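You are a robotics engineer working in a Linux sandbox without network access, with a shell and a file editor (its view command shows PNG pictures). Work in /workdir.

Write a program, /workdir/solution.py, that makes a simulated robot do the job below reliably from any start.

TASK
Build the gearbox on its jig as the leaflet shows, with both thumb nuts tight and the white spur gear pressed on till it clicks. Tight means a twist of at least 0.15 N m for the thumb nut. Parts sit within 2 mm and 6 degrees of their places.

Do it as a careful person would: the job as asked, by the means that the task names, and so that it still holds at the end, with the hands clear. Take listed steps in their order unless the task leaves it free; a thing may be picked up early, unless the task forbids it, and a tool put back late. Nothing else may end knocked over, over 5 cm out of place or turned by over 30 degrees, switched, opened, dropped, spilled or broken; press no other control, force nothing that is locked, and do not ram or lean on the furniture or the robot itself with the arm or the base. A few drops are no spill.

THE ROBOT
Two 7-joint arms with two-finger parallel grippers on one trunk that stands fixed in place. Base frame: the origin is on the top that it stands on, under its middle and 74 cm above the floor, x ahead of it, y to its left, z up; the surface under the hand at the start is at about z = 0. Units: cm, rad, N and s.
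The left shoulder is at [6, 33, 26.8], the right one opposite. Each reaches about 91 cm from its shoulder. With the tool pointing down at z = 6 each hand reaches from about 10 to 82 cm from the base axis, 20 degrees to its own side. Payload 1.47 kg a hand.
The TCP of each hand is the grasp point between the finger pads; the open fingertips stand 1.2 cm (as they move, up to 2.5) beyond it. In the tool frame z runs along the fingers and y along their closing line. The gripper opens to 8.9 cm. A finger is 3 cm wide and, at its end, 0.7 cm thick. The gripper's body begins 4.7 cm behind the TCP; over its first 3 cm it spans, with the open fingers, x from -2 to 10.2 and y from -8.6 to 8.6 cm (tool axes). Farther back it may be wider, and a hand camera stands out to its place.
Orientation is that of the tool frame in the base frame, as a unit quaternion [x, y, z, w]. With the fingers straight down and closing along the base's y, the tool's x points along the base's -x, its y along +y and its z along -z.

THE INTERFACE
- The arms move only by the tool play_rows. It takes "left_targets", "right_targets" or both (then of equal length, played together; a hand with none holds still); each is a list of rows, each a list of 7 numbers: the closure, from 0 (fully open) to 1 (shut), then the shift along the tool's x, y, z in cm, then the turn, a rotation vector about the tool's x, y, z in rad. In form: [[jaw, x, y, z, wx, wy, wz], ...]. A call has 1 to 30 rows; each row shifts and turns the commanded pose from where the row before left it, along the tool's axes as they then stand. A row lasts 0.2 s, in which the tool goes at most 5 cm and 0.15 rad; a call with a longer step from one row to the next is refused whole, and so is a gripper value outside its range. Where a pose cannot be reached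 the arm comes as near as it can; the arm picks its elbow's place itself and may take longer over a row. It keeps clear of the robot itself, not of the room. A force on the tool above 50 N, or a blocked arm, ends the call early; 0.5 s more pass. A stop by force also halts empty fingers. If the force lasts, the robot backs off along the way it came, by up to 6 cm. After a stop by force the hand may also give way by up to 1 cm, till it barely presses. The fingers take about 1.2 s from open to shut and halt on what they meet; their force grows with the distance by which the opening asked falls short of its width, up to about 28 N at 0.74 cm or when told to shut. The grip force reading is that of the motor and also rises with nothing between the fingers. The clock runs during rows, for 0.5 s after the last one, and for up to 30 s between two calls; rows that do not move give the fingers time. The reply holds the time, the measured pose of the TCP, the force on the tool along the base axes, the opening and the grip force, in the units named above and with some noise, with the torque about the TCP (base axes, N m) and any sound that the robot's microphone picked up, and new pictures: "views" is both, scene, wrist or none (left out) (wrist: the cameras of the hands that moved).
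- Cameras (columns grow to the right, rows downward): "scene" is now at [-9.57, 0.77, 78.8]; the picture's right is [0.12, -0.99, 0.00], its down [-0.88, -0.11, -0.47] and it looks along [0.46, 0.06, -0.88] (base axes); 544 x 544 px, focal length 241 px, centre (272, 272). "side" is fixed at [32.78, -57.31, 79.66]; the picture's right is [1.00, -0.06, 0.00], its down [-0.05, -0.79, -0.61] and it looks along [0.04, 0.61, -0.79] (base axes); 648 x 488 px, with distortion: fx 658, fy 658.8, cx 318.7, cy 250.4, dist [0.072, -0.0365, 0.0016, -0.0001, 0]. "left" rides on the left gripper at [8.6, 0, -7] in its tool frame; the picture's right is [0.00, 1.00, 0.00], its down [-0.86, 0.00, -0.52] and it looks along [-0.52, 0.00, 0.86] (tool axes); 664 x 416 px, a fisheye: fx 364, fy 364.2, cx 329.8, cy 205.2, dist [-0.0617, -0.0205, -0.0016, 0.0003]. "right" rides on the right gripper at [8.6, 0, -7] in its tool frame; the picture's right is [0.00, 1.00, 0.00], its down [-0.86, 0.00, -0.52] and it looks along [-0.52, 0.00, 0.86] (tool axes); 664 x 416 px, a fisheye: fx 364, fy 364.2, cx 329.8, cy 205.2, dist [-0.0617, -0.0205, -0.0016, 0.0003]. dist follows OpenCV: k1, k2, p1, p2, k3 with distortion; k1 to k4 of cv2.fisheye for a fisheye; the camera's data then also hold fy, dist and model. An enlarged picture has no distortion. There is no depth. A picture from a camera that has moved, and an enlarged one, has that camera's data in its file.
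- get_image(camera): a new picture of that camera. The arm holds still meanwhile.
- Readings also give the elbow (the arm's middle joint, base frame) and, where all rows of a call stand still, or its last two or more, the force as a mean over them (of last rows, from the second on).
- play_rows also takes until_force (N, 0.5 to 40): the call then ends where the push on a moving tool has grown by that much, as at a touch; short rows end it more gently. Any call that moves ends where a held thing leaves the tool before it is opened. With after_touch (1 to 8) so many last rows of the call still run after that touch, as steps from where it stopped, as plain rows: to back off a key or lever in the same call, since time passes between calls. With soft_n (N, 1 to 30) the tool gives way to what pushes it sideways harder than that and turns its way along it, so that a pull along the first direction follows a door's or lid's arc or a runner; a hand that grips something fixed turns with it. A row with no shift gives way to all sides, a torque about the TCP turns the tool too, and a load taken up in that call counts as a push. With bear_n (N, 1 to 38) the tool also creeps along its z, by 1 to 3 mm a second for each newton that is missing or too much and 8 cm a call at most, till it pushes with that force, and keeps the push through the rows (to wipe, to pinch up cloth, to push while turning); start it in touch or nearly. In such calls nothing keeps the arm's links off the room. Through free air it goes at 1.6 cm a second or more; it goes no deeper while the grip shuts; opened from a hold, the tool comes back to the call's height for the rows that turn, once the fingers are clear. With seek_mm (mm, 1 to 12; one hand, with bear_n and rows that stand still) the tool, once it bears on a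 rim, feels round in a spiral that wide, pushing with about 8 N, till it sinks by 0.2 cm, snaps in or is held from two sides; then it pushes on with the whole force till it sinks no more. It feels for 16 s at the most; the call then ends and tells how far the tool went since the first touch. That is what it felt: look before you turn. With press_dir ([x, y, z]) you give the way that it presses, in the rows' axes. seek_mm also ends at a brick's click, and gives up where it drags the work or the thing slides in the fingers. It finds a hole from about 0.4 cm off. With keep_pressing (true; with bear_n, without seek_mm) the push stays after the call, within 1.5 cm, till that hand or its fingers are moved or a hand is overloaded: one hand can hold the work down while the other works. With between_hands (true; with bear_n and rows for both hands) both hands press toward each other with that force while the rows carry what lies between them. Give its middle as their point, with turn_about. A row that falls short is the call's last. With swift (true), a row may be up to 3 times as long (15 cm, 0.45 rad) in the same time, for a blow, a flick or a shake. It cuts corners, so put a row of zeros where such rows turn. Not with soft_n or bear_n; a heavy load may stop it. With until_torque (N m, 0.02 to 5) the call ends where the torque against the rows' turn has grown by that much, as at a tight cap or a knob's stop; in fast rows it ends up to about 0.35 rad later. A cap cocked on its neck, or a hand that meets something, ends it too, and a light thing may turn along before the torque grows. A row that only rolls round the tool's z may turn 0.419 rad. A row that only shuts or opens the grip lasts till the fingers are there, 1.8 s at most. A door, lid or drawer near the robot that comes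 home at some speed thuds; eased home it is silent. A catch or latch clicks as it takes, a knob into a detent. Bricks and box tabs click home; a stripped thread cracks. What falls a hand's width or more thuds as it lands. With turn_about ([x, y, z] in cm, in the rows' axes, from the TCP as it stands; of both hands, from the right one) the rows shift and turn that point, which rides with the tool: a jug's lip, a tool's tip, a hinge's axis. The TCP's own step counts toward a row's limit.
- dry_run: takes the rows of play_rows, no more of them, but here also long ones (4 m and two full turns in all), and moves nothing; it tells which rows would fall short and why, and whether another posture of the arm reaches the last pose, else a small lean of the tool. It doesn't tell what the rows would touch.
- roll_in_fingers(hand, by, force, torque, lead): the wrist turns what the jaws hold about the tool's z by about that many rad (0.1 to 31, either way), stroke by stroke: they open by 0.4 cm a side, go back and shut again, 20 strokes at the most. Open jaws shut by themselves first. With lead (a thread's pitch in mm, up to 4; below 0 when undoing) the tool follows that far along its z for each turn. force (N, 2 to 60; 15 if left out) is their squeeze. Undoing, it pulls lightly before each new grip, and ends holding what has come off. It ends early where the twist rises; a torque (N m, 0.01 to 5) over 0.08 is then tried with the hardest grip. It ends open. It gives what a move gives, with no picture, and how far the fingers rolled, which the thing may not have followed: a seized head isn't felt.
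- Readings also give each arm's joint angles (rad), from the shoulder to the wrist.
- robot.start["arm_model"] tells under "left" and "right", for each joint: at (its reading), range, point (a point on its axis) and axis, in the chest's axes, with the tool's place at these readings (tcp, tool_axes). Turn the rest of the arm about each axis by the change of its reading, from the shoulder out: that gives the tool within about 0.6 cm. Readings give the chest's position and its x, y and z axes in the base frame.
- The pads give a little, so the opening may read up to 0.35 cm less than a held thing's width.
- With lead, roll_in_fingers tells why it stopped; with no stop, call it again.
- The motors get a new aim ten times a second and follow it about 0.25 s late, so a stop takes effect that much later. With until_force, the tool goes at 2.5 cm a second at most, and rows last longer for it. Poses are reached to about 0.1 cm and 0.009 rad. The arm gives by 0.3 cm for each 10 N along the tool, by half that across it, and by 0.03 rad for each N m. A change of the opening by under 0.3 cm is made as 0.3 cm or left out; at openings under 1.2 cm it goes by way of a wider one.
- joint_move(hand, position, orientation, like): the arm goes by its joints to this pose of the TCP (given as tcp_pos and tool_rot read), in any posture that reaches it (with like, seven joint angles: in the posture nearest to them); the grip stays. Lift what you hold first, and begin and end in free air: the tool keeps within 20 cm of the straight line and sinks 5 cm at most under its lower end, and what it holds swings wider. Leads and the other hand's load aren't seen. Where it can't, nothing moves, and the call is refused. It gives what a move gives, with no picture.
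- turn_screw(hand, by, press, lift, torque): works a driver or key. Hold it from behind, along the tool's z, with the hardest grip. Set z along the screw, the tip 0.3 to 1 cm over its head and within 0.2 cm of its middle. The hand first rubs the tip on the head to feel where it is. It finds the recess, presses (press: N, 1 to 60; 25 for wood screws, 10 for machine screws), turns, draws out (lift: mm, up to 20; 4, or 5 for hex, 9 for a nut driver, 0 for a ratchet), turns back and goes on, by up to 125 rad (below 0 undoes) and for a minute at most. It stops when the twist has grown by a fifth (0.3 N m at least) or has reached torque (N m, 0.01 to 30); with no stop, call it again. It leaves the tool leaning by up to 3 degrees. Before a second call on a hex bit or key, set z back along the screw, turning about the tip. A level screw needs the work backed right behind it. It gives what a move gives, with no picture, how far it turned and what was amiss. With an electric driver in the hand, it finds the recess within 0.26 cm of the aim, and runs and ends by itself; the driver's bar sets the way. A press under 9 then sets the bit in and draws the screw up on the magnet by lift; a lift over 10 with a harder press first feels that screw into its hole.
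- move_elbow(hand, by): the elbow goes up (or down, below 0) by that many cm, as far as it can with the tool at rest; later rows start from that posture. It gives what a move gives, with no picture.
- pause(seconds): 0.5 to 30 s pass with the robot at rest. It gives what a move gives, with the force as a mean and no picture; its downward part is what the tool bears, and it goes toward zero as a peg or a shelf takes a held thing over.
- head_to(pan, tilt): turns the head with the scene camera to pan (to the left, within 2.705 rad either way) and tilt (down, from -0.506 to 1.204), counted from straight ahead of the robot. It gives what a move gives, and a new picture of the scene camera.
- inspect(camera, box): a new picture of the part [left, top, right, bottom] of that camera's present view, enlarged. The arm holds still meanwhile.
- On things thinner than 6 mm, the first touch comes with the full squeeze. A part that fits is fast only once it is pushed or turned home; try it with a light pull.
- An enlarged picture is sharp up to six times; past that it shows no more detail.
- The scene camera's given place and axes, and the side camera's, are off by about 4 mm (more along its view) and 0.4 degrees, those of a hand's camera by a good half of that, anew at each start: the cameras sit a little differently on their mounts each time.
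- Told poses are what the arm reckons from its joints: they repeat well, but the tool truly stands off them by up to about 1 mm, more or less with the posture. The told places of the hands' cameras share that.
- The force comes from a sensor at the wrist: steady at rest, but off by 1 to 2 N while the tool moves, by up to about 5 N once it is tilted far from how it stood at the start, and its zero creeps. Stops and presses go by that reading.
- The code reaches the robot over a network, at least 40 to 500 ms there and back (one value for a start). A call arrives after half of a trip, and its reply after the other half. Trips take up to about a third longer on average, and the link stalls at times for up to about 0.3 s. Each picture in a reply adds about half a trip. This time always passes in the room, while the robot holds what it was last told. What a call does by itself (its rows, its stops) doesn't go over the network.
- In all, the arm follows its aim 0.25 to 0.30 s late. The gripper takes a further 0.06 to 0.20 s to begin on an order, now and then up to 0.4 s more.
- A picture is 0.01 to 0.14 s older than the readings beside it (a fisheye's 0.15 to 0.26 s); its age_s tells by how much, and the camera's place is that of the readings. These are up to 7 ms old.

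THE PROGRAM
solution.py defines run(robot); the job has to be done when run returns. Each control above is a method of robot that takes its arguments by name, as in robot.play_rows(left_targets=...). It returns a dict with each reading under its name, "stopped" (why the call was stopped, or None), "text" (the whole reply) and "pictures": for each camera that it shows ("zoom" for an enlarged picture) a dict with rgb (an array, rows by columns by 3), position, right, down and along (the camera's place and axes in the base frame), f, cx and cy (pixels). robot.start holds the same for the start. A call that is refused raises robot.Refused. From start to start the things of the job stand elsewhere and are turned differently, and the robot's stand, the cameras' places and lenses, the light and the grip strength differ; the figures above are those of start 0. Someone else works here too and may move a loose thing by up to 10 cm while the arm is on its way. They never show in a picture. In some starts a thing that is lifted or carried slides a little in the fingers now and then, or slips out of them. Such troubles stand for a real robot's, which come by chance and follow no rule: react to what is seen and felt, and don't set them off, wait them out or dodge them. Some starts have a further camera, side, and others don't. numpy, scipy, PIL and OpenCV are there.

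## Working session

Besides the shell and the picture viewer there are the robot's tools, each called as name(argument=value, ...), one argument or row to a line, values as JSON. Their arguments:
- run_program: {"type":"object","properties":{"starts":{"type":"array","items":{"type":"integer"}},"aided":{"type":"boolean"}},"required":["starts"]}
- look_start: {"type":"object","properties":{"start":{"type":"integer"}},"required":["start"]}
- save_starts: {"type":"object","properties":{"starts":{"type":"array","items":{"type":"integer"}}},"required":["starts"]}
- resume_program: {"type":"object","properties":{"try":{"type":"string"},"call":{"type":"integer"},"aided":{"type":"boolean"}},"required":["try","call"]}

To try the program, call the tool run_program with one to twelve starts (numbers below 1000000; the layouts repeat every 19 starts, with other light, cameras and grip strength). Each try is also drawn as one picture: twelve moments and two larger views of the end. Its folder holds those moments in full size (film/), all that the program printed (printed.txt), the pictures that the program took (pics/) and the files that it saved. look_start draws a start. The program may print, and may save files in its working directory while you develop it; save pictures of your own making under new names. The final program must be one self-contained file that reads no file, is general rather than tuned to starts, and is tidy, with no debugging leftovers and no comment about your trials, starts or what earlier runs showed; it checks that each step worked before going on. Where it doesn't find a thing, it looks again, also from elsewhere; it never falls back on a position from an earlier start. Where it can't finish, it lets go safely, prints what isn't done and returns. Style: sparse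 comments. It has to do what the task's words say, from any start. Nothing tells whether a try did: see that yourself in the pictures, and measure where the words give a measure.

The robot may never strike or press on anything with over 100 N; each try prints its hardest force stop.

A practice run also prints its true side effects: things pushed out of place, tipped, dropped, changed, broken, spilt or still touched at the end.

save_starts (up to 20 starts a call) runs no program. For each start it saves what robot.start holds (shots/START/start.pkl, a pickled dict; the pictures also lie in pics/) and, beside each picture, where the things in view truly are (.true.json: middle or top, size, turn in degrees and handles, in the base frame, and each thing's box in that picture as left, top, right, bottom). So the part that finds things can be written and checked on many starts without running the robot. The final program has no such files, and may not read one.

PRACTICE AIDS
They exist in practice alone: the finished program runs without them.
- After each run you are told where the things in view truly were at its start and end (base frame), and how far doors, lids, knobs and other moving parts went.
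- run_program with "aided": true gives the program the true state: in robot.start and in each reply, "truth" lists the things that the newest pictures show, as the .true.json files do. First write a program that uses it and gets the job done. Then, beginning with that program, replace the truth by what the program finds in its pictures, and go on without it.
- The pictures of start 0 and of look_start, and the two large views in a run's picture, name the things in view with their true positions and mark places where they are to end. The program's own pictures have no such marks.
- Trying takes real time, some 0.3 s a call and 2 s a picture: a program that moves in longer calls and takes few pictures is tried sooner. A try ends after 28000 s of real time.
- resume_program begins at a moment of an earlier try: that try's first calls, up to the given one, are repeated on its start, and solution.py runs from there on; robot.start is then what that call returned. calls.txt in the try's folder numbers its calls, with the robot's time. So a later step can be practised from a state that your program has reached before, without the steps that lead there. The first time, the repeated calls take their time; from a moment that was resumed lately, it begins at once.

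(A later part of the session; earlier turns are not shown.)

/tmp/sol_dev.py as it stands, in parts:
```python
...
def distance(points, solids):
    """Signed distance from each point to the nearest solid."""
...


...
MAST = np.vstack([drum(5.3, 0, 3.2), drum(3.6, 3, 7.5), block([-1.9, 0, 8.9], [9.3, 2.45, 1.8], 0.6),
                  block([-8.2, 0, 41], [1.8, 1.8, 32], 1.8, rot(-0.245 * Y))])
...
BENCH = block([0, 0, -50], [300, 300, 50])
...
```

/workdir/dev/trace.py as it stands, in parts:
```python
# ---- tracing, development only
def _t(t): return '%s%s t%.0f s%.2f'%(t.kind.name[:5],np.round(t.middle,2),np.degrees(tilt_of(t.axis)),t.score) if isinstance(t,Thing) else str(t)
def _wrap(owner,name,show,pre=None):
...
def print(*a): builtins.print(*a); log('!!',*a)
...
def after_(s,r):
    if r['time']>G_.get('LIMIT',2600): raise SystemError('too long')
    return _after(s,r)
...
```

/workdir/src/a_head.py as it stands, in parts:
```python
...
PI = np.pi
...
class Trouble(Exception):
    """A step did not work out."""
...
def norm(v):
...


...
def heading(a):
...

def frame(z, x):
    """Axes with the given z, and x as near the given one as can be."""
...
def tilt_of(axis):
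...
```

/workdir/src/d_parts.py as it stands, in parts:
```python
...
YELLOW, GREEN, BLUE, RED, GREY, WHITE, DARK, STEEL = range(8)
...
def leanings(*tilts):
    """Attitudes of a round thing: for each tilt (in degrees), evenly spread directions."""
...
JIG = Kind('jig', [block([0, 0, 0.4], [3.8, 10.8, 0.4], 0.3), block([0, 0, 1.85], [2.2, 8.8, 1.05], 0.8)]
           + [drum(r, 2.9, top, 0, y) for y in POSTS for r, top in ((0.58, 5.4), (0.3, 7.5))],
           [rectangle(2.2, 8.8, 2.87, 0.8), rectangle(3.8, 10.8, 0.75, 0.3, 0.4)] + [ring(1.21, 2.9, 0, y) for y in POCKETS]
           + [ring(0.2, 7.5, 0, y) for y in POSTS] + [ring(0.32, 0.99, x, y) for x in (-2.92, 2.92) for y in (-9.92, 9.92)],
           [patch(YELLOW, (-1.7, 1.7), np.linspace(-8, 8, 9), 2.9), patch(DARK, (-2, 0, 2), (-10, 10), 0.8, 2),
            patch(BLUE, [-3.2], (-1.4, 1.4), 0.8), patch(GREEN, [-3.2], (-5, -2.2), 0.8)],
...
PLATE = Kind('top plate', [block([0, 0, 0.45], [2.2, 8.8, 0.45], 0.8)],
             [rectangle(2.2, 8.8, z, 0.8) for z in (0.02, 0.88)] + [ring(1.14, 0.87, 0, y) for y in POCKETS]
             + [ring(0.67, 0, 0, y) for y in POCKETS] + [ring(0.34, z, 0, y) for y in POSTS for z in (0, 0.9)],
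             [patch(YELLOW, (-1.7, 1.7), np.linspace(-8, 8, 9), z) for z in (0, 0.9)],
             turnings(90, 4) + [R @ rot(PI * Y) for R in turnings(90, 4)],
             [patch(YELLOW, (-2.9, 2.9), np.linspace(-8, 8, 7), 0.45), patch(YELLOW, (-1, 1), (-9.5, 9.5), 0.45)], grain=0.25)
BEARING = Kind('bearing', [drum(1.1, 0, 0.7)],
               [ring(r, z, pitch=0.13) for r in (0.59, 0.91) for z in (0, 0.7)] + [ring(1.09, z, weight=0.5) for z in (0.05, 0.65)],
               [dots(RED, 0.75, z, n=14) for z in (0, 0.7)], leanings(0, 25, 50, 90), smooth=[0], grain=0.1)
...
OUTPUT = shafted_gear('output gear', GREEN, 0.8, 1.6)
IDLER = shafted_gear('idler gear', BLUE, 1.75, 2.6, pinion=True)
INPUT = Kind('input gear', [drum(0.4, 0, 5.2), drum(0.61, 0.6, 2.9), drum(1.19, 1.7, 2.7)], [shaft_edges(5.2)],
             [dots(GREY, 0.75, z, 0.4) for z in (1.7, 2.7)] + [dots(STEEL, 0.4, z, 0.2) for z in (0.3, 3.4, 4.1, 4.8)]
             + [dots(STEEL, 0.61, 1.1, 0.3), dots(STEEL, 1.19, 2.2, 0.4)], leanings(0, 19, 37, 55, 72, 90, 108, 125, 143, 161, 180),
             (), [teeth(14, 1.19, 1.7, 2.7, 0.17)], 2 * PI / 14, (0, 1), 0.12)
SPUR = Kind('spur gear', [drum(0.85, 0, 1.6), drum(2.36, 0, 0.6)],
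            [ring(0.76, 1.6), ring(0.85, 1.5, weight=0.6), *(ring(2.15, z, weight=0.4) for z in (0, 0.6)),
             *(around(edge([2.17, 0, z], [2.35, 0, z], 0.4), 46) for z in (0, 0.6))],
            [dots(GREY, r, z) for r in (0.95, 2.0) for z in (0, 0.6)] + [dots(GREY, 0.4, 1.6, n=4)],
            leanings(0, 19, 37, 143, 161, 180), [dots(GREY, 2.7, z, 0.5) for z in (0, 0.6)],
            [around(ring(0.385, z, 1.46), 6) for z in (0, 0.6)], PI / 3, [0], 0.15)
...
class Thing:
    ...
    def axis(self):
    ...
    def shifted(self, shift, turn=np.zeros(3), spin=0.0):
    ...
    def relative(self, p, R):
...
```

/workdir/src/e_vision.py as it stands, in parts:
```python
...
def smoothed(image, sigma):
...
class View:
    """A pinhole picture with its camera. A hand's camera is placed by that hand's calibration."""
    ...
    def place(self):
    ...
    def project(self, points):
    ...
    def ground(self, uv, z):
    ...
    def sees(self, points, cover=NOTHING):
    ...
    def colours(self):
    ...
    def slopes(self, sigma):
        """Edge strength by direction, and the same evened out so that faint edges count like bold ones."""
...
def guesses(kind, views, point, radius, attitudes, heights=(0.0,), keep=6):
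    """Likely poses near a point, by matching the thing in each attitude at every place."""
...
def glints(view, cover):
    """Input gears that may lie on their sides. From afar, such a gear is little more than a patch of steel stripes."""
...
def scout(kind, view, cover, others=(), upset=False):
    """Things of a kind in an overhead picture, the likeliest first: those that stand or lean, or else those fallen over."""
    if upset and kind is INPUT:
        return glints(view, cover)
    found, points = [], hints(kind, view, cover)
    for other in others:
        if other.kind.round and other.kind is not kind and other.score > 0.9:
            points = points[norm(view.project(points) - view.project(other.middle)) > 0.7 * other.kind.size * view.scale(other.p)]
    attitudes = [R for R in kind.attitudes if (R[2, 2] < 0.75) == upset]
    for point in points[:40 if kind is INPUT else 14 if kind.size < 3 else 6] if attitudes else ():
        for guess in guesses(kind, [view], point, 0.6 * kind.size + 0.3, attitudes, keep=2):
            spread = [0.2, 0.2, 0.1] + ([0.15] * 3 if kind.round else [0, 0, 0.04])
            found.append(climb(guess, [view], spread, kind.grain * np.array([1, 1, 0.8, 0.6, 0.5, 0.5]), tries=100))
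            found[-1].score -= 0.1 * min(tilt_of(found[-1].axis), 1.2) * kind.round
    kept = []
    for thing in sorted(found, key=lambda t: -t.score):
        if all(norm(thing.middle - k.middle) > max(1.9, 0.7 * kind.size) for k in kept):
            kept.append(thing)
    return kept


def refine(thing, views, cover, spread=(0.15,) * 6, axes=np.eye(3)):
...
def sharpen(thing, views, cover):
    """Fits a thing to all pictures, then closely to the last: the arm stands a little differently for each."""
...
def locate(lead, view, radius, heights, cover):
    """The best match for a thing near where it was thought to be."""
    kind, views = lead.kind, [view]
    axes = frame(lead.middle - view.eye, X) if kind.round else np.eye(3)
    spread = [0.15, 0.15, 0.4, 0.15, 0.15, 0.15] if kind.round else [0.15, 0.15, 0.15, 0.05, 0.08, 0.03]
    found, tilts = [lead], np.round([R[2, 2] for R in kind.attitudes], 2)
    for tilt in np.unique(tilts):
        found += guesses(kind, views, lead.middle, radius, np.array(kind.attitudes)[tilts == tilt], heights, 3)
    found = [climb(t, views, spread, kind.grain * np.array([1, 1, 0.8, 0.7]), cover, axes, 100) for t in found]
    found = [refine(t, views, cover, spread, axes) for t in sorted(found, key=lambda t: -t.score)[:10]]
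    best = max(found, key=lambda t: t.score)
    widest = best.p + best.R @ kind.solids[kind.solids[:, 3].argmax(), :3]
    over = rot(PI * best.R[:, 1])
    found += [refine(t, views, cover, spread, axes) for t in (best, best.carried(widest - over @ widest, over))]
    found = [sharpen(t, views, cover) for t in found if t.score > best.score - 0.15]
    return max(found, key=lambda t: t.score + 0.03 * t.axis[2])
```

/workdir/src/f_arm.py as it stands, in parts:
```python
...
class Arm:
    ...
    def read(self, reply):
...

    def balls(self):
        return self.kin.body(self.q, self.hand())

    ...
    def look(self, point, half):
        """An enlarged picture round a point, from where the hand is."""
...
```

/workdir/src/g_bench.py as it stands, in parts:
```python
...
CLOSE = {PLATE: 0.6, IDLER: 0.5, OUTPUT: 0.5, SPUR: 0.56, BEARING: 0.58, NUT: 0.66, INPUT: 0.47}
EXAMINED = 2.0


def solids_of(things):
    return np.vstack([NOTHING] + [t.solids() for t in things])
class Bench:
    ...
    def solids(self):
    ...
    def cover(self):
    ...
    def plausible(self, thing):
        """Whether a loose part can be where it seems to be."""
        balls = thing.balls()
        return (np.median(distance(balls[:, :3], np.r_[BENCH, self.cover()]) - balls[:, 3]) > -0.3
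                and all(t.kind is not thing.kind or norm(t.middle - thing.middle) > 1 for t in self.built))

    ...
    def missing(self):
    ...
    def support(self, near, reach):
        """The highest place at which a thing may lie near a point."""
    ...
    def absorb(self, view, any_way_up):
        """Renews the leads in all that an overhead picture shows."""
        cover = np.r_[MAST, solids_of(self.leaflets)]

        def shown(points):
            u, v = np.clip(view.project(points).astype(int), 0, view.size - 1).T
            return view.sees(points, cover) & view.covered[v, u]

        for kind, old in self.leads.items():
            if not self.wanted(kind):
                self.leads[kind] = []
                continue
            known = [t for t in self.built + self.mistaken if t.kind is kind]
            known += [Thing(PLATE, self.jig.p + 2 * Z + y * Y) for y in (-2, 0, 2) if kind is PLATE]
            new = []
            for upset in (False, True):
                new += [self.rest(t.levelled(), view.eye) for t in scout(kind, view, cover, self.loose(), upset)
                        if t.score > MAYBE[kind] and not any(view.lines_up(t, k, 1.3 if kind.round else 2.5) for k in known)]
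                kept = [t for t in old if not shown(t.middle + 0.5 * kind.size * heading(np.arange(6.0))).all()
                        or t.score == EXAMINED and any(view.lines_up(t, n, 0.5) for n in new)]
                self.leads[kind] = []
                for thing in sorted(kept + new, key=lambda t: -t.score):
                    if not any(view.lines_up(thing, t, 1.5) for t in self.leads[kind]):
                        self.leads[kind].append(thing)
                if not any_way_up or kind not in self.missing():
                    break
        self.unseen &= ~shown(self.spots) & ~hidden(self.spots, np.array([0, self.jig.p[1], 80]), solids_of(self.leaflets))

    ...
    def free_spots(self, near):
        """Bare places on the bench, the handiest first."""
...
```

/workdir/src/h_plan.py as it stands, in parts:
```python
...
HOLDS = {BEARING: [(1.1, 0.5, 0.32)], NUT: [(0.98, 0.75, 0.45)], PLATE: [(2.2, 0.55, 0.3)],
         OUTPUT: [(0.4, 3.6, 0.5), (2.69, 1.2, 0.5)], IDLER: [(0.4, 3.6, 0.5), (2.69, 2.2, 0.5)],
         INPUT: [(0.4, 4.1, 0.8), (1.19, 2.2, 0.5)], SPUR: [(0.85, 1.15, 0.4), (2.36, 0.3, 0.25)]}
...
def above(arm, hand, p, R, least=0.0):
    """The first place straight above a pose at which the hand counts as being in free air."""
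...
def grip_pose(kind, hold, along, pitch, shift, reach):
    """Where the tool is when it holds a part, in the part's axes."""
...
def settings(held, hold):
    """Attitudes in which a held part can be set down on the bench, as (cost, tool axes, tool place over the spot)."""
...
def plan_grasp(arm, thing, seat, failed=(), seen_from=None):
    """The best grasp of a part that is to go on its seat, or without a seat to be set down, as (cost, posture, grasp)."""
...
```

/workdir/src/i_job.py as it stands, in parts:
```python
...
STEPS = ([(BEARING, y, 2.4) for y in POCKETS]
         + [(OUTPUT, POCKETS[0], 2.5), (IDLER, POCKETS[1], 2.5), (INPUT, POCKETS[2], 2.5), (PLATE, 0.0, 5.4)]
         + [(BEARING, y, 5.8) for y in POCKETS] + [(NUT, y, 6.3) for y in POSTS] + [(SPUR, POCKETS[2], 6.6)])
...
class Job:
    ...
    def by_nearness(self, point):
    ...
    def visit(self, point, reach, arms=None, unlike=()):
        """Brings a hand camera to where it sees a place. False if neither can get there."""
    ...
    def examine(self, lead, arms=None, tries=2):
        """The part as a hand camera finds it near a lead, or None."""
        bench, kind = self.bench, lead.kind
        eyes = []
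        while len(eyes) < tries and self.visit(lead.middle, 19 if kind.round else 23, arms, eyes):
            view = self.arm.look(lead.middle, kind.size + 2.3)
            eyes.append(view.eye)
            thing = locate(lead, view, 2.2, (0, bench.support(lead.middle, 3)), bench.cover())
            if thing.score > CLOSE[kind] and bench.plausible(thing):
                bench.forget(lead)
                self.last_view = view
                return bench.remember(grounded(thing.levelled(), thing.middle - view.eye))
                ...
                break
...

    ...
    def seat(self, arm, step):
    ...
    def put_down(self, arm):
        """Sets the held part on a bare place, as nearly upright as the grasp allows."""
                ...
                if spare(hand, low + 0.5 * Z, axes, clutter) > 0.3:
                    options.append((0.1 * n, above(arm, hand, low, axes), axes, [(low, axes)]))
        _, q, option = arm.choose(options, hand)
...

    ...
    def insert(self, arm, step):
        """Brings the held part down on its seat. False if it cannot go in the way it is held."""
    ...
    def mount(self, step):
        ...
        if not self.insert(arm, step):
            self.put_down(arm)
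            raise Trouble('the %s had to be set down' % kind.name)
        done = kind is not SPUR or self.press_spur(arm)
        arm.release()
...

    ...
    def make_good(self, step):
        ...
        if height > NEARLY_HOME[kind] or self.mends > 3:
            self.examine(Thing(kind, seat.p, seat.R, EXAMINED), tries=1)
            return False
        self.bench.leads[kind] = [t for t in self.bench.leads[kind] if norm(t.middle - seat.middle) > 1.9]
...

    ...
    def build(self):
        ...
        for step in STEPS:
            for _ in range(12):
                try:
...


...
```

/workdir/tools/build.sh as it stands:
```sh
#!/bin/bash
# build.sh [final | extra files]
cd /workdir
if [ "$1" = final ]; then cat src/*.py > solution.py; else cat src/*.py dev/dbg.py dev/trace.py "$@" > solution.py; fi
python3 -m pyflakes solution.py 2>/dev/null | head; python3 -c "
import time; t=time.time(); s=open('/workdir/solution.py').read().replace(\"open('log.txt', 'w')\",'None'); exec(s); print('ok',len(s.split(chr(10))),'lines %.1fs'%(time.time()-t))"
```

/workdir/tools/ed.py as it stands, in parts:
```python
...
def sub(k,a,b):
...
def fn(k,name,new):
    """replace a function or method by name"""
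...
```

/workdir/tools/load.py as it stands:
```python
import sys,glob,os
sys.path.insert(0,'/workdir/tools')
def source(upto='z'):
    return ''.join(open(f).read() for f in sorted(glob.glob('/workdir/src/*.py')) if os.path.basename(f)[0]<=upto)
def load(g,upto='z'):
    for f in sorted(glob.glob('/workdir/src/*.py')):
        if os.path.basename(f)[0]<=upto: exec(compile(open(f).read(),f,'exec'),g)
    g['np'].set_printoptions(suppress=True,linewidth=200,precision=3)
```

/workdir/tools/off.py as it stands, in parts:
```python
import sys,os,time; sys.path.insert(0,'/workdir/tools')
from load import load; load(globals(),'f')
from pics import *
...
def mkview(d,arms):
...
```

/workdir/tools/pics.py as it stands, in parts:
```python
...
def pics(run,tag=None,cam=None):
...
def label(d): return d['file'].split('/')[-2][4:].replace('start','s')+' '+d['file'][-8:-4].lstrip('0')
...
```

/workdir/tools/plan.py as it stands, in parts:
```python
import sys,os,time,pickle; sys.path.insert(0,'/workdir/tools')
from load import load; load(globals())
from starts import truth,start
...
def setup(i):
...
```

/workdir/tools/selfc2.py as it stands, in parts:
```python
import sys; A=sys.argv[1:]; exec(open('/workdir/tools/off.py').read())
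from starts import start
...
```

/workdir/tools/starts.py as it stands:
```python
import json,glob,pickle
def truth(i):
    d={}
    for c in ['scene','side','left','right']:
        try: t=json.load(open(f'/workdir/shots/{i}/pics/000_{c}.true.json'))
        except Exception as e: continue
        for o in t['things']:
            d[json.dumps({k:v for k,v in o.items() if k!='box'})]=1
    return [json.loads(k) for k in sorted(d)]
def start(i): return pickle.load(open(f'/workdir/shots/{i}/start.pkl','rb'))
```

View /workdir/view/a.png

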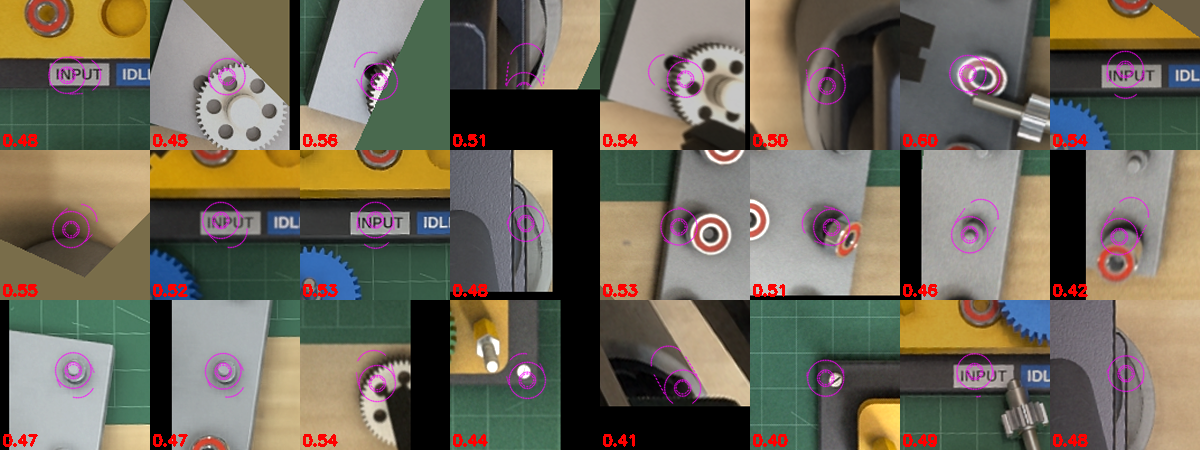

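```bash
cd /workdir; cat > /tmp/e.py <<'E'
import sys; sys.path.insert(0,'/workdir/tools')
from ed import *
fn('e','peaks','')
fn('e','detail','')
fn('e','glints','')
fn('e','hints','''
def hints(kind, view, cover, fallen):
    """Places where an overhead picture has a patch of the thing's colour, or for a grey gear, much fine detail; and how much."""
    scale = view.f / view.eye[2]
    if kind in (INPUT, SPUR):
        field, sigma = view.slopes(0.06 * scale)[0], 0.55 * kind.solids[:, 3].max() * scale
        field = field / (norm(field) + 10)[..., None] * cv2.erode(view.covered.astype(np.uint8), np.ones((9, 9)))[..., None]
        if fallen:
            heat = smoothed(norm(field) * (1 - np.max(view.colours()[:GREY], 0)), sigma) - 0.5 * smoothed(norm(field), 3 * sigma)
        else:
            heat = smoothed(norm(field), sigma) - norm(smoothed(field, sigma))
    else:
        colour, sigma = view.colours()[int(kind.paint[0, 3])], min(0.45 * kind.size, 2.5) * scale
        heat = smoothed(colour, sigma) - 0.9 * smoothed(colour, 2.2 * sigma)
    width = int(max(kind.size, 2) * scale) | 1
    v, u = np.nonzero((heat == cv2.dilate(heat, np.ones((width, width), np.uint8))) & (heat > 0.07))
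    places = np.c_[view.ground(np.c_[u, v], 1.2 if fallen else kind.height / 2), heat[v, u]][np.argsort(-heat[v, u])]
    return places[view.sees(places[:, :3], cover)]
''')
sub('e','''    if upset and kind is INPUT:
        return glints(view, cover)
    found, points = [], hints(kind, view, cover)
    for other in others:
        if other.kind.round and other.kind is not kind and other.score > 0.9:
            points = points[norm(view.project(points) - view.project(other.middle)) > 0.7 * other.kind.size * view.scale(other.p)]
    attitudes = [R for R in kind.attitudes if (R[2, 2] < 0.75) == upset]
    for point in points[:40 if kind is INPUT else 14 if kind.size < 3 else 6] if attitudes else ():
''','''    fallen = upset and kind is INPUT
    found, places = [], hints(kind, view, cover, fallen)
    for other in others:
        if other.kind.round and other.kind is not kind and other.score > 0.9:
            apart = norm(view.project(places[:, :3]) - view.project(other.middle)) / view.scale(other.p)
            places = places[apart > (min(other.kind.size + 0.4, 2.8) if fallen else 0.7 * other.kind.size)]
    if fallen:  # From afar, a steel gear on its side is little more than a patch of stripes.
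        lying = [guesses(kind, [view], place[:3], 0.6, leanings(90), keep=1)[0].R for place in places[:5]]
        return [Thing(kind, place[:3] - 2.2 * R[:, 2], R, place[3] + 0.12) for place, R in zip(places, lying)]
    attitudes = [R for R in kind.attitudes if (R[2, 2] < 0.75) == upset]
    for point in places[:40 if kind is INPUT else 14 if kind.size < 3 else 6, :3] if attitudes else ():
''')
sub('e','''    found = [refine(t, views, cover, spread, axes) for t in sorted(found, key=lambda t: -t.score)[:10]]
    best = max(found, key=lambda t: t.score)
''','''    found = [refine(t, views, cover, spread, axes) for t in sorted(found, key=merit)[-10:]]
    best = max(found, key=merit)
''')
sub('e','''    found = [sharpen(t, views, cover) for t in found if t.score > best.score - 0.15]
    return max(found, key=lambda t: t.score + 0.03 * t.axis[2])''','''    found = [sharpen(t, views, cover) for t in found if merit(t) > merit(best) - 0.15]
    best = max(found, key=lambda t: merit(t) + 0.03 * t.axis[2])
    return Thing(kind, best.p, best.R, merit(best))''')
sub('e','''    kind, views = lead.kind, [view]
    axes = frame''','''
    def merit(thing):
        return thing.score + 0.4 * min(distance(thing.balls()[:, :3], cover).min() + 0.5, 0)

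    kind, views = lead.kind, [view]
    axes = frame''')
sub('g','''            known += [Thing(PLATE, self.jig.p + 2 * Z + y * Y) for y in (-2, 0, 2) if kind is PLATE]
''','''            known += [Thing(kind, self.jig.p + self.jig.R @ place - kind.middle) for place in LOOKALIKES.get(kind, ())]
''')
sub('g','''EXAMINED = 2.0
''','''EXAMINED = 2.0
# Places on the jig that look like a loose part: its yellow block, and the grey label.
LOOKALIKES = {PLATE: [[0, y, 2.45] for y in (-2, 0, 2)], INPUT: [[-3.2, 3.6, 0.8]]}
''')
sub('i','''        bench, kind = self.bench, lead.kind
        eyes = []
        while len(eyes) < tries and self.visit(lead.middle, 19 if kind.round else 23, arms, eyes):
            view = self.arm.look(lead.middle, kind.size + 2.3)
            eyes.append(view.eye)
            thing = locate(lead, view, 2.2, (0, bench.support(lead.middle, 3)), bench.cover())
''','''        bench, kind = self.bench, lead.kind
        eyes, thing = [], lead
        while len(eyes) < tries and self.visit(lead.middle, 19 if kind.round else 23, arms, eyes):
            view = self.arm.look(lead.middle, kind.size + 2.3)
            eyes.append(view.eye)
            thing = locate(thing.shifted((lead.middle - thing.middle) / 2), view, 2.2, (0, bench.support(lead.middle, 3)), bench.cover())
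''')
E
python3 /tmp/e.py; cat > /tmp/l.py <<'E'
exec(open('/workdir/tools/plan.py').read())
np.set_printoptions(suppress=True,precision=2,linewidth=200)
for L in (14,0):
  job=setup(L); b=job.bench; b.built=[job.seat(job.arms[0],s) for s in STEPS[:5]]
  for k in (INPUT,IDLER,OUTPUT): b.leads[k]=[]
  for spot in b.free_spots(b.jig.p)[[0,8]]:
    print(L,spot)
    for arm in job.by_nearness(spot)[:1]:
        to=arm.kin.shoulder-spot; print(arm.side,'shoulder at %.0f'%np.degrees(np.arctan2(to[1],to[0])),end=': ')
        for a in np.arange(8)*PI/4:
            R=frame(heading(a),Z); t=Thing(INPUT,spot+1.19*Z-R@INPUT.middle,R,2)
            c,q,g=plan_grasp(arm,t,job.seat(arm,STEPS[5])); print('%.0f:%.1f%s'%(np.degrees(a),c,'D' if g and g.direct else ''),end=' ')
        print()
E
python3 /tmp/l.py
```

```text
14 [ 17.5 -10.    0. ]
left shoulder at 105: 0:7.0 45:6.7 90:4.9D 135:7.2 180:6.2D 225:7.0 270:6.7 315:4.0D 
14 [31.5 14.   0. ]
left shoulder at 143: 0:6.5 45:3.5D 90:3.9D 135:6.9 180:6.8 225:4.7D 270:6.5 315:4.1D 
0 [17.5 10.   0. ]
left shoulder at 117: 0:6.5 45:6.4D 90:7.4 135:7.5 180:5.3D 225:7.2 270:4.2D 315:6.7 
0 [ 17.5 -12.    0. ]
left shoulder at 104: 0:3.7D 45:7.0 90:4.7D 135:7.0 180:6.8 225:7.0 270:6.8 315:4.1D 
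```

```bash
cd /workdir; n=$(grep -n 'put_down' runs/030_start14/log.txt | head -1 | cut -d: -f1); sed -n "$((n)),$((n+16))p" runs/030_start14/log.txt | cut -c1-170; python3 - <<'E'
exec(open('/workdir/tools/plan.py').read())
for hold in (0,1):
  for pitch in (0.6,0.8,1.05,1.3,-0.6,-0.8,-1.05,-1.3):
    r=HOLDS[INPUT][hold][2]
    tcp,tool=grip_pose(INPUT,hold,0,pitch,0,r); held=Thing(INPUT,np.zeros(3)).relative(tcp,tool); s=settings(held,hold)
    print(hold,pitch,np.round(held.axis,2),s and round(s[0],2),end=' | ')
E
```

```text
> put_down
   [191] pic right put_down
 check_hold: in tool [-1.12 -0.02  3.14] axis [ 0.86  0.   -0.5 ] s0.69 TRUE d[0.09 0.06 0.03] t65 (2.7s)
   [192] t476 jm r [16.03 11.25 13.23] [ 0.91  0.14  0.43  2.17 -0.01  0.93  0.08]
   [193] t480 jm r [35.24 12.9   9.82] [ 0.5   0.54  0.23  1.9   0.94  1.08 -2.29]
   [194] t486 play_ r [35.25 12.93  2.82] f [ 0.1 -0.5  0.6] w 2.33 {'until_force': 3} stopped in row 29 (right hand): force's line, as far along as 
   [195] t488 pause r [35.25 12.93  2.82] f [ 0.3 -0.3  0.6] w 2.33 {'seconds': 0.6}
   [196] t489 play_ r [35.25 12.93  2.82] f [ 0.3 -0.2  0. ] w 3.31 
   [197] t490 play_ r [36.69 11.5   4.39] f [ 0.2 -0.2  0. ] w 3.31 
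   [198] t492 play_ r [36.6  11.58  9.73] f [ 0.2 -0.2  0.2] w 3.31 
!! input gear: the input gear had to be set down
> recover
   [199] t493 play_ r [36.63 11.59  9.7 ] f [ 0.1 -0.3  0.1] w 3.31 
> make_good
   [200] t495 jm r [30.71  5.65 11.21] [ 0.59  0.23  0.25  2.15  0.47  0.96 -1.84]
   [201] t496 jm r [28.57  0.52 14.3 ] [ 0.69 -0.11  0.28  2.42  0.04  0.82 -1.41]
> in_place input gear
0 0.6 [ 0.56  0.   -0.83] 0.0 | 0 0.8 [ 0.72  0.   -0.7 ] 0.0 | 0 1.05 [ 0.87  0.   -0.5 ] 0.0 | 0 1.3 [ 0.96  0.   -0.27] 0.13 | 0 -0.6 [-0.56  0.   -0.83] 0.0 | 0 -0.8 [-0.72  0.   -0.7 ] 0.0 | 0 -1.05 [-0.87  0.   -0.5 ] 0.13 | 0 -1.3 [-0.96  0.   -0.27] 0.39 | 1 0.6 [ 0.56  0.   -0.83] 0.0 | 1 0.8 [ 0.72  0.   -0.7 ] 0.0 | 1 1.05 [ 0.87  0.   -0.5 ] 0.0 | 1 1.3 [ 0.96  0.   -0.27] 0.13 | 1 -0.6 [-0.56  0.   -0.83] 0.0 | 1 -0.8 [-0.72  0.   -0.7 ] 0.0 | 1 -1.05 [-0.87  0.   -0.5 ] 0.26 | 1 -1.3 [-0.96  0.   -0.27] 0.52 | 
```

```bash
cd /workdir; cat > /tmp/e.py <<'E'
import sys; sys.path.insert(0,'/workdir/tools')
from ed import *
sub('i','options.append((0.1 * n, above(arm, hand, low, axes), axes, [(low, axes)]))','options.append((0.1 * n + arm.random.random(), above(arm, hand, low, axes), axes, [(low, axes)]))')
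sub('i','''            self.put_down(arm)
            raise Trouble('the %s had to be set down' % kind.name)''','''            self.put_down(arm)
            self.begun = None
            raise Trouble('the %s had to be set down' % kind.name)''')
sub('i','''            self.examine(Thing(kind, seat.p, seat.R, EXAMINED), tries=1)
''','''            if kind in self.bench.missing():
                self.examine(Thing(kind, seat.p, seat.R, EXAMINED), tries=1)
''')
sub('i','for _ in range(12):','for _ in range(16):')
sub('dev/trace.py',"'LIMIT',2600","'LIMIT',2300")
E
python3 /tmp/e.py; cat > /tmp/l.py <<'E'
exec(open('/workdir/tools/off.py').read().replace("load(globals(),'f')","load(globals())"))
np.set_printoptions(suppress=True,precision=2,linewidth=200)
def T(t): return '%s t%.0f s%.2f'%(np.round(t.middle,2),np.degrees(tilt_of(t.axis)),t.score)
O=[(f,t,View(p)) for f,t,p in pickle.load(open('/workdir/dev/lying.pkl','rb'))]
for i,(f,t,v) in enumerate(O):
    if i in (1,10): continue
    v.covered=np.ones(v.rgb.shape[:2],bool); v.tint=.8
    F=scout(INPUT,v,MAST,(),True); print([(round(x.score,2),round(norm(x.middle-t),1)) for x in F[:2]].__repr__().replace('np.float64',''),end=' ')
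print()
jig=Thing(JIG,[29.5,-4,0]); cover=np.r_[MAST,solids_of([jig,Thing(BEARING,jig.p+[0,3.6,2.4])])]
for d in pics('030_start14','in_place input')[:6]:
    v=mkview(d,{}); print(T(locate(Thing(INPUT,jig.p+[0,3.6,2.5]),v,2.2,(0,2.9),cover)))
E
python3 /tmp/l.py; tools/build.sh
```

```text
[((0.67), (0.2)), ((0.6), (11.4))] [((0.68), (13.5)), ((0.65), (1.4))] [((0.68), (1.5)), ((0.66), (12.7))] [((0.73), (3.6)), ((0.72), (0.8))] [((0.73), (2.2)), ((0.67), (15.8))] [((0.74), (0.5)), ((0.65), (16.0))] [((0.67), (11.7)), ((0.65), (0.3))] [((0.66), (0.5)), ((0.57), (14.9))] [((0.68), (0.9)), ((0.59), (13.7))] [((0.7), (1.0)), ((0.66), (15.6))] [((0.69), (0.2)), ((0.52), (13.0))] [((0.61), (0.1)), ((0.6), (4.2))] 
[26.59 -1.89  0.52] t105 s0.42
[28.43  0.98  0.66] t87 s0.54
[28.43 -0.32  1.64] t94 s0.33
[26.65 -1.88  0.5 ] t107 s0.41
[30.57 -2.58  5.39] t1 s0.76
[30.63 -2.58  5.49] t0 s0.76
ok 2140 lines 1.0s
!! ok 2140 lines 1.0s
```

```bash
cd /workdir; cat > /tmp/e.py <<'E'
import sys; sys.path.insert(0,'/workdir/tools')
from ed import *
sub('e','''        return thing.score + 0.4 * min(distance(thing.balls()[:, :3], cover).min() + 0.5, 0)
''','''        return thing.score - 0.7 * max(thing.sunk(cover) - 0.15, 0)
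''')
sub('d','''    def balls(self):''','''    def sunk(self, solids):
        """How deep the thing is inside some solids, on average."""
        balls = self.balls()
        return np.maximum(balls[:, 3] - distance(balls[:, :3], solids), 0).mean()

    def balls(self):''')
sub('g','''        balls = thing.balls()
        return (np.median(distance(balls[:, :3], np.r_[BENCH, self.cover()]) - balls[:, 3]) > -0.3
''','''        return (thing.sunk(np.r_[BENCH, self.cover()]) < 0.35
''')
E
python3 /tmp/e.py; cat > /tmp/l.py <<'E'
exec(open('/workdir/tools/off.py').read().replace("load(globals(),'f')","load(globals())"))
np.set_printoptions(suppress=True,precision=2,linewidth=200)
def T(t): return '%s t%.0f s%.2f'%(np.round(t.middle,2),np.degrees(tilt_of(t.axis)),t.score)
jig=Thing(JIG,[29.5,-4,0]); cover=np.r_[MAST,solids_of([jig,Thing(BEARING,jig.p+[0,3.6,2.4])])]
for d in pics('030_start14','in_place input')[:10]:
    v=mkview(d,{}); t=locate(Thing(INPUT,jig.p+[0,3.6,2.5]),v,2.2,(0,2.9),cover); print(T(t),round(t.sunk(cover),2))
E
python3 /tmp/l.py; tools/build.sh
```

```text
[26.66 -2.54  2.7 ] t36 s0.27 0.1
[26.78 -2.47  2.36] t119 s0.36 0.12
[26.41 -2.85  2.56] t83 s0.29 0.04
[26.48  0.25  2.75] t27 s0.24 0.08
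[30.57 -2.58  5.39] t1 s0.75 0.01
[30.63 -2.58  5.49] t0 s0.75 0.0
[32.47  2.35  4.67] t33 s0.20 0.0
[26.35 -1.27  3.1 ] t14 s0.29 0.05
[31.07  1.77  6.27] t23 s0.19 0.0
[31.82  2.17  4.91] t143 s0.25 0.0
ok 2144 lines 0.6s
!! ok 2144 lines 0.6s
```

run_program(
  starts=[6,8,9,10],
  aided=true,
)

```text
start 6: the program ran to its end; ended at 1240 s after 372 calls; force stops 0; side effects: none; picture: runs/031_start6/film.png
truly, at the start (base frame, cm): gearbox bearing middle [13.0, 19.4, 1.7], turned -95.0 degrees; gearbox bearing middle [17.7, 19.0, 1.7], turned -95.0 degrees; gearbox bearing middle [22.5, 18.6, 1.7], turned -95.0 degrees; gearbox bearing middle [12.6, 14.6, 1.7], turned -95.0 degrees; gearbox bearing middle [17.4, 14.2, 1.7], turned -95.0 degrees; gearbox bearing middle [22.1, 13.8, 1.7], turned -95.0 degrees; output gear middle [45.9, -3.7, 2.1], turned 70.0 degrees; idler gear middle [45.9, 15.9, 2.1], turned 80.0 degrees; input gear middle [37.8, -3.8, 2.6], turned 66.0 degrees; top plate middle [36.6, 8.2, 0.5], turned -97.0 degrees; thumb nut middle [23.4, -6.4, 0.6], turned 76.0 degrees; thumb nut middle [15.0, -14.3, 0.6], turned -136.0 degrees; spur gear middle [29.0, -22.8, 2.0], turned 12.0 degrees; gear block middle [29.9, -19.1, 0.6], turned -96.0 degrees; sand board middle [29.0, -31.1, 1.7], turned 0.0 degrees; gearbox leaflet middle [61.1, 4.9, 13.3], turned -90.0 degrees
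truly, at the end (base frame, cm): gearbox bearing middle [29.5, 9.7, 6.2], turned -112.0 degrees; gearbox bearing middle [29.5, 2.5, 6.2], turned -113.0 degrees; gearbox bearing middle [29.5, 6.0, 2.8], turned -95.0 degrees; gearbox bearing middle [29.5, 6.1, 6.2], turned -127.0 degrees; gearbox bearing middle [29.5, 9.6, 2.8], turned -126.0 degrees; gearbox bearing middle [29.5, 2.4, 2.8], turned -95.0 degrees; output gear middle [29.5, 2.4, 4.6], turned 88.0 degrees; idler gear middle [29.5, 6.0, 4.6], turned 72.0 degrees; input gear middle [29.5, 9.7, 5.1], turned 82.0 degrees; top plate middle [29.5, 6.1, 5.9], turned -90.0 degrees; thumb nut middle [29.5, -1.6, 6.9], turned 50.0 degrees; thumb nut middle [29.5, 13.6, 6.9], turned -174.0 degrees; spur gear middle [29.5, 9.7, 7.4], turned 16.0 degrees

start 8: the program ran to its end; ended at 1325 s after 484 calls; force stops 0; side effects: none; picture: runs/031_start8/film.png
truly, at the start (base frame, cm): gearbox bearing middle [35.6, 16.5, 1.7], turned -98.0 degrees; gearbox bearing middle [40.4, 15.9, 1.7], turned -98.0 degrees; gearbox bearing middle [45.2, 15.2, 1.7], turned -98.0 degrees; gearbox bearing middle [35.0, 11.8, 1.7], turned -98.0 degrees; gearbox bearing middle [39.7, 11.1, 1.7], turned -98.0 degrees; gearbox bearing middle [44.5, 10.5, 1.7], turned -98.0 degrees; output gear middle [18.0, -7.7, 2.1], turned -52.0 degrees; idler gear middle [43.5, -17.2, 2.1], turned -82.0 degrees; input gear middle [20.5, -31.2, 2.6], turned -20.0 degrees; top plate middle [42.2, -3.4, 0.5], turned -78.0 degrees; thumb nut middle [27.6, 30.6, 0.6], turned -76.0 degrees; thumb nut middle [11.1, -3.7, 0.6], turned 75.0 degrees; spur gear middle [34.0, -13.6, 1.4], turned 166.0 degrees; gearbox leaflet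 middle [61.0, -6.2, 13.3], turned -92.0 degrees; gear block middle [31.3, -24.0, 0.6], turned -90.0 degrees; bearing board middle [40.1, 13.5, 0.8], turned -98.0 degrees
truly, at the end (base frame, cm): gearbox bearing middle [29.5, -7.6, 6.2], turned -127.0 degrees; gearbox bearing middle [29.5, -4.0, 6.2], turned -115.0 degrees; gearbox bearing middle [29.5, -0.4, 6.2], turned -128.0 degrees; gearbox bearing middle [29.5, -7.6, 2.8], turned -89.0 degrees; gearbox bearing middle [29.5, -4.0, 2.8], turned -131.0 degrees; gearbox bearing middle [29.5, -0.4, 2.8], turned -96.0 degrees; output gear middle [29.5, -7.6, 4.6], turned -36.0 degrees; idler gear middle [29.5, -4.0, 4.6], turned -67.0 degrees; input gear middle [29.5, -0.4, 5.1], turned 10.0 degrees; top plate middle [29.5, -4.0, 5.9], turned -90.0 degrees; thumb nut middle [29.5, -11.6, 6.9], turned -59.0 degrees; thumb nut middle [29.5, 3.6, 6.9], turned 30.0 degrees; spur gear middle [29.5, -0.4, 7.4], turned 150.0 degrees
top plate: the grasp of the top plate failed
top plate: the top plate is not in its place
left thumb nut: the spur gear is not where it was

start 9: the program ran to its end; ended at 1131 s after 407 calls; force stops 0; side effects: none; picture: runs/031_start9/film.png
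truly, at the start (base frame, cm): gearbox bearing middle [22.0, 25.9, 1.7], turned -115.0 degrees; gearbox bearing middle [26.3, 23.9, 1.7], turned -115.0 degrees; gearbox bearing middle [30.7, 21.8, 1.7], turned -115.0 degrees; gearbox bearing middle [20.0, 21.6, 1.7], turned -115.0 degrees; gearbox bearing middle [24.3, 19.5, 1.7], turned -115.0 degrees; gearbox bearing middle [28.7, 17.5, 1.7], turned -115.0 degrees; output gear middle [12.3, 5.4, 2.1], turned -62.0 degrees; idler gear middle [10.2, -10.4, 2.1], turned 57.0 degrees; input gear middle [31.0, -6.4, 2.6], turned 101.0 degrees; top plate middle [39.0, 5.0, 0.5], turned -90.0 degrees; thumb nut middle [17.9, 30.9, 0.6], turned -175.0 degrees; thumb nut middle [41.3, -10.5, 0.6], turned 61.0 degrees; spur gear middle [35.8, -27.5, 0.8], turned 6.0 degrees; gearbox leaflet middle [57.2, 3.7, 13.3], turned -89.0 degrees; bearing board middle [25.3, 21.7, 0.8], turned -115.0 degrees; gear block middle [26.3, -19.0, 0.6], turned -90.0 degrees
truly, at the end (base frame, cm): gearbox bearing middle [24.5, 4.5, 6.2], turned -127.0 degrees; gearbox bearing middle [24.5, 1.0, 6.2], turned -83.0 degrees; gearbox bearing middle [24.6, -2.6, 6.2], turned -98.0 degrees; gearbox bearing middle [24.5, 4.6, 2.8], turned -98.0 degrees; gearbox bearing middle [24.5, 1.0, 2.8], turned -128.0 degrees; gearbox bearing middle [24.5, -2.6, 2.8], turned -68.0 degrees; output gear middle [24.5, -2.6, 4.6], turned -63.0 degrees; idler gear middle [24.5, 1.0, 4.6], turned 24.0 degrees; input gear middle [24.5, 4.6, 5.1], turned 122.0 degrees; top plate middle [24.5, 1.0, 5.9], turned -90.0 degrees; thumb nut middle [24.5, 8.6, 6.9], turned -160.0 degrees; thumb nut middle [24.5, -6.6, 6.9], turned 61.0 degrees; spur gear middle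 [24.5, 4.6, 7.4], turned 29.0 degrees
output gear: the output gear slipped out
left thumb nut: the thumb nut slipped out

start 10: the program ran to its end; ended at 1165 s after 373 calls; force stops 0; side effects: none; picture: runs/031_start10/film.png
truly, at the start (base frame, cm): gearbox bearing middle [28.7, 23.0, 1.7], turned -113.0 degrees; gearbox bearing middle [33.1, 21.1, 1.7], turned -113.0 degrees; gearbox bearing middle [37.5, 19.2, 1.7], turned -113.0 degrees; gearbox bearing middle [26.7, 18.6, 1.7], turned -113.0 degrees; gearbox bearing middle [31.2, 16.7, 1.7], turned -113.0 degrees; gearbox bearing middle [35.6, 14.8, 1.7], turned -113.0 degrees; output gear middle [3.7, -11.8, 2.1], turned -170.0 degrees; idler gear middle [18.5, 3.7, 2.1], turned 151.0 degrees; input gear middle [42.1, -18.7, 2.6], turned -106.0 degrees; top plate middle [37.4, 1.1, 0.5], turned -75.0 degrees; thumb nut middle [29.8, 2.9, 0.6], turned 144.0 degrees; thumb nut middle [43.6, -11.5, 0.6], turned 179.0 degrees; spur gear middle [28.4, -18.0, 2.0], turned 38.0 degrees; gearbox leaflet middle [56.9, 5.5, 13.3], turned -88.0 degrees; gear block middle [26.3, -19.0, 0.6], turned -90.0 degrees; bearing board middle [32.1, 18.9, 0.8], turned -113.0 degrees
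truly, at the end (base frame, cm): gearbox bearing middle [24.6, 4.6, 6.2], turned -126.0 degrees; gearbox bearing middle [24.6, -2.6, 6.2], turned -142.0 degrees; gearbox bearing middle [24.5, 1.0, 6.2], turned -143.0 degrees; gearbox bearing middle [24.5, 4.6, 2.8], turned -129.0 degrees; gearbox bearing middle [24.5, -2.6, 2.8], turned -68.0 degrees; gearbox bearing middle [24.5, 1.0, 2.8], turned -144.0 degrees; output gear middle [24.6, -2.6, 4.6], turned -148.0 degrees; idler gear middle [24.5, 1.0, 4.6], turned 155.0 degrees; input gear middle [24.5, 4.6, 5.1], turned -149.0 degrees; top plate middle [24.6, 0.9, 5.9], turned -90.0 degrees; thumb nut middle [24.5, -6.6, 6.9], turned 117.0 degrees; thumb nut middle [24.5, 8.6, 6.9], turned -179.0 degrees; spur gear middle [24.5, 4.6, 7.4], turned 56.0 degrees
```

```bash
cd /workdir; n=$(grep -n 'MOUNT top plate' runs/031_start8/log.txt | head -1 | cut -d: -f1); m=$(grep -n 'MOUNT upper output' runs/031_start8/log.txt | head -1 | cut -d: -f1); sed -n "${n},${m}p" runs/031_start8/log.txt | grep -v ' jm \|pic \|plan_grasp' | sed 's/absorb:.*\(top p[^]]*]\).*/absorb \1/' | cut -c1-135
```

```text
> MOUNT top plate
> take top p[42.16 -3.45  0.45] t0 s1.49
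 locate: top p[42.22 -3.33  0.56] t0 s0.93 TRUE d[0.02 0.07 0.06] t0 (2.4s)
   [185] t383 play_ l [45.47 -2.54 13.07] f [-0.1 -0.4  0. ] w 5.76 
 sharpen: top p[42.24 -3.42  0.54] t0 s0.97 TRUE d[ 0.04 -0.02  0.04] t0 (0.6s)
> close [42.24 -3.39  2.65]
   [188] t393 play_ l [42.23 -3.49  2.98] f [-0.3 -0.1  1. ] w 5.76 {'until_force': 4.5} stopped in row 27 (left hand): force's line, a
   [189] t394 play_ l [42.19 -3.29  5.16] f [-0.2 -0.2 -0.1] w 5.76 
   [190] t395 play_ l [42.16 -3.26  9.12] f [-0.1 -0.4  0.1] w 5.76 
> glance [42.24 -3.39  0.49]
 absorb top p[42,-9,0.4:1.44 23,-11,0.4:0.99]
!! top plate: the grasp of the top plate failed
> recover
   [193] t405 play_ l [40.5  -9.73 18.26] f [-0.1 -0.3  0. ] w 5.76 
> MOUNT top plate
> take top p[42.18 -9.21  0.45] t0 s1.44
 locate: top p[42.26 -9.06  0.48] t1 s0.96 TRUE d[-0.04  0.04 -0.02] t0 (2.5s)
 sharpen: top p[42.26 -9.08  0.51] t0 s0.96 TRUE d[-0.04  0.02  0.01] t0 (0.5s)
> close [42.26 -9.06  2.64]
   [198] t418 play_ l [42.25 -9.08  2.63] f [-0.2 -0.3  0. ] w 5.76 {'until_force': 4.5}
   [199] t420 play_ l [42.25 -9.08  2.65] f [-0.1 -0.5 -0.1] w 4.41 
   [200] t423 play_ l [42.25 -9.02  5.62] f [-0.1 -0.4 -0.9] w 4.41 {'until_force': 12}
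   [201] t424 play_ l [42.28 -9.03  9.62] f [-0.1 -0.4 -0.8] w 4.41 
> insert top plate
 check_hold: in tool [-0.02 -0.03  2.59] axis [ 0.   -0.01 -1.  ] s0.87 TRUE d[ 0.01 -0.01  0.08] t0 (1.9s)
   [205] t428 play_ l [29.39 -4.   11.45] f [-0.1 -0.4 -0.6] w 4.41 {'until_force': 5}
 check_hold: in tool [-0.02 -0.03  2.59] axis [-0. -0. -1.] s0.87 TRUE d[0.03 0.02 0.01] t0 (2.1s)
 assembly: d [-0.01  0.03 -0.  ] yaw -0.0002 (0.0s)
 line_up: goal [29.42 -3.93  7.99] (2.1s)
   [207] t429 play_ l [29.38 -3.94 10.87] f [-0.2 -0.4 -0.5] w 4.41 {'until_force': 5}
   [208] t436 play_ l [29.43 -3.99  8.12] f [-0.1 -0.4  0.5] w 4.41 {'until_force': 3.5} stopped in row 30 (left hand): force's line, a
   [209] t437 pause r [ 17.69 -33.03  66.14] f [-0.6  0.   0.3] w 8.88 {'seconds': 0.6}
 insert: True (19.6s)
   [210] t438 play_ l [29.43 -3.91  8.11] f [ 0.  -0.5  0. ] w 5.4 
   [211] t440 play_ l [29.44 -3.96  9.6 ] f [-0.1 -0.4 -0.2] w 5.4 
   [212] t441 play_ l [29.42 -3.94 15.58] f [-0.1 -0.5  0. ] w 5.4 
> in_place top plate
 assembly: d [0. 0. 0.] yaw 0.0000 (0.1s)
 height_on_seat: 0.25 top p[29.48 -3.99  6.1 ] t0 s0.90 TRUE d[ 0.08 -0.09  0.2 ] t0 (2.4s)
!! top plate: the top plate is not in its place
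> recover
   [214] t443 play_ l [29.41 -3.94 15.53] f [-0.2 -0.3 -0.3] w 5.4 
> make_good
> in_place top plate
 assembly: d [-0.01 -0.04 -0.  ] yaw 0.0003 (0.1s)
 height_on_seat: 0.17 top p[29.44 -4.01  6.01] t0 s0.85 TRUE d[ 0.04 -0.11  0.11] t0 (2.2s)
   [217] t446 play_ l [28.55 -7.21 19.94] f [-0.2 -0.4 -0.3] w 5.4 
   [218] t447 play_ l [28.55 -7.24 15.49] f [-0.6  0.  -0.2] w 5.4 
> in_place top plate
 assembly: d [-0.03 -0.02  0.  ] yaw 0.0032 (0.1s)
 height_on_seat: 0.11 top p[29.42 -3.89  5.96] t0 s0.85 TRUE d[0.02 0.01 0.06] t0 (2.1s)
 make_good: True (7.9s)
> MOUNT upper output bearing
```

```bash
cd /workdir; cat runs/02[7-9]*/log.txt runs/031*/log.txt | grep 'height_on_seat' | python3 -c "
import sys,re,collections,numpy as np
D=collections.defaultdict(list)
for l in sys.stdin:
    m=re.match(r' height_on_seat: (\S+) (.{4,5}?)\[.* s(-?[\d.]+) TRUE d\[(.*)\]',l)
    if m and m[1]!='inf': D[m[2]].append((float(m[1]),float(m[3])))
    elif m and np.linalg.norm(np.array(m[4].split(),float))<0.6: print(l[:100].rstrip())
for k,v in D.items():
    v=np.array(v); print(k,len(v),'h',np.sort(v[:,0])[[0,len(v)//2,-3,-2,-1]],'score',np.sort(v[:,1])[:3])
"; grep -A25 'MOUNT left thumb nut' runs/031_start8/log.txt | grep -v ' jm \|pic \|plan_grasp' | cut -c1-120 | head -12; grep -B12 'spur gear is not where' runs/031_start8/log.txt | grep -v ' jm \|pic \|plan_grasp' | sed 's/absorb:.*\(spur [^]]*]\).*/absorb \1/' | cut -c1-120
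```

```text
beari 96 h [0.04 0.11 0.22 0.22 0.23] score [0.82 0.83 0.83]
outpu 17 h [-0.13 -0.1  -0.07 -0.07 -0.04] score [0.71 0.72 0.72]
idler 17 h [-0.11 -0.09 -0.07 -0.06 -0.06] score [0.73 0.75 0.75]
input 16 h [-0.08 -0.02  0.03  0.05  0.05] score [0.67 0.69 0.7 ]
top p 19 h [0.03 0.08 0.17 0.17 0.25] score [0.85 0.85 0.86]
thumb 29 h [-0.07  0.09  0.23  0.27  0.59] score [0.44 0.53 0.54]
spur  12 h [-0.14 -0.05 -0.02  0.01  0.02] score [0.65 0.66 0.66]
> MOUNT left thumb nut
> survey
 absorb: gear [31,-24,0.6:1.48 42,-43,0.6:1.09] beari[40,13,0.6:1.48 29,-24,0.6:1.09] top p[] idler[] outpu[] spur [2,-2
 survey: err [-0.42  0.69  0.  ] (30.3s)
> glance [ 13.95 -36.77   0.6 ]
 absorb: gear [31,-24,0.6:1.48 42,-43,0.6:1.09] beari[40,13,0.6:1.48 29,-24,0.6:1.09] top p[] idler[] outpu[] spur [2,-2
> glance [ 7.95 -0.77  0.6 ]
--
> MOUNT left thumb nut
> survey
 absorb: gear [31,-24,0.6:1.48 42,-43,0.6:1.09] beari[40,13,0.6:1.48 29,-24,0.6:1.09] top p[] idler[] outpu[] spur [-0,-
 survey: err [-0.42  0.69  0.  ] (32.9s)
> take spur [ 7.45 28.26  2.44] t60 s0.66
 locate: spur [ 8.3  28.53  0.19] t44 s0.38 TRUE d[-25.7   42.13  -1.21] t16 (3.4s)
> glance [ 7.45 28.26  2.44]
 absorb spur [8,39,2.2:0.66 2,-29,2.1:0.64]
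!! left thumb nut: the spur gear is not where it was
```

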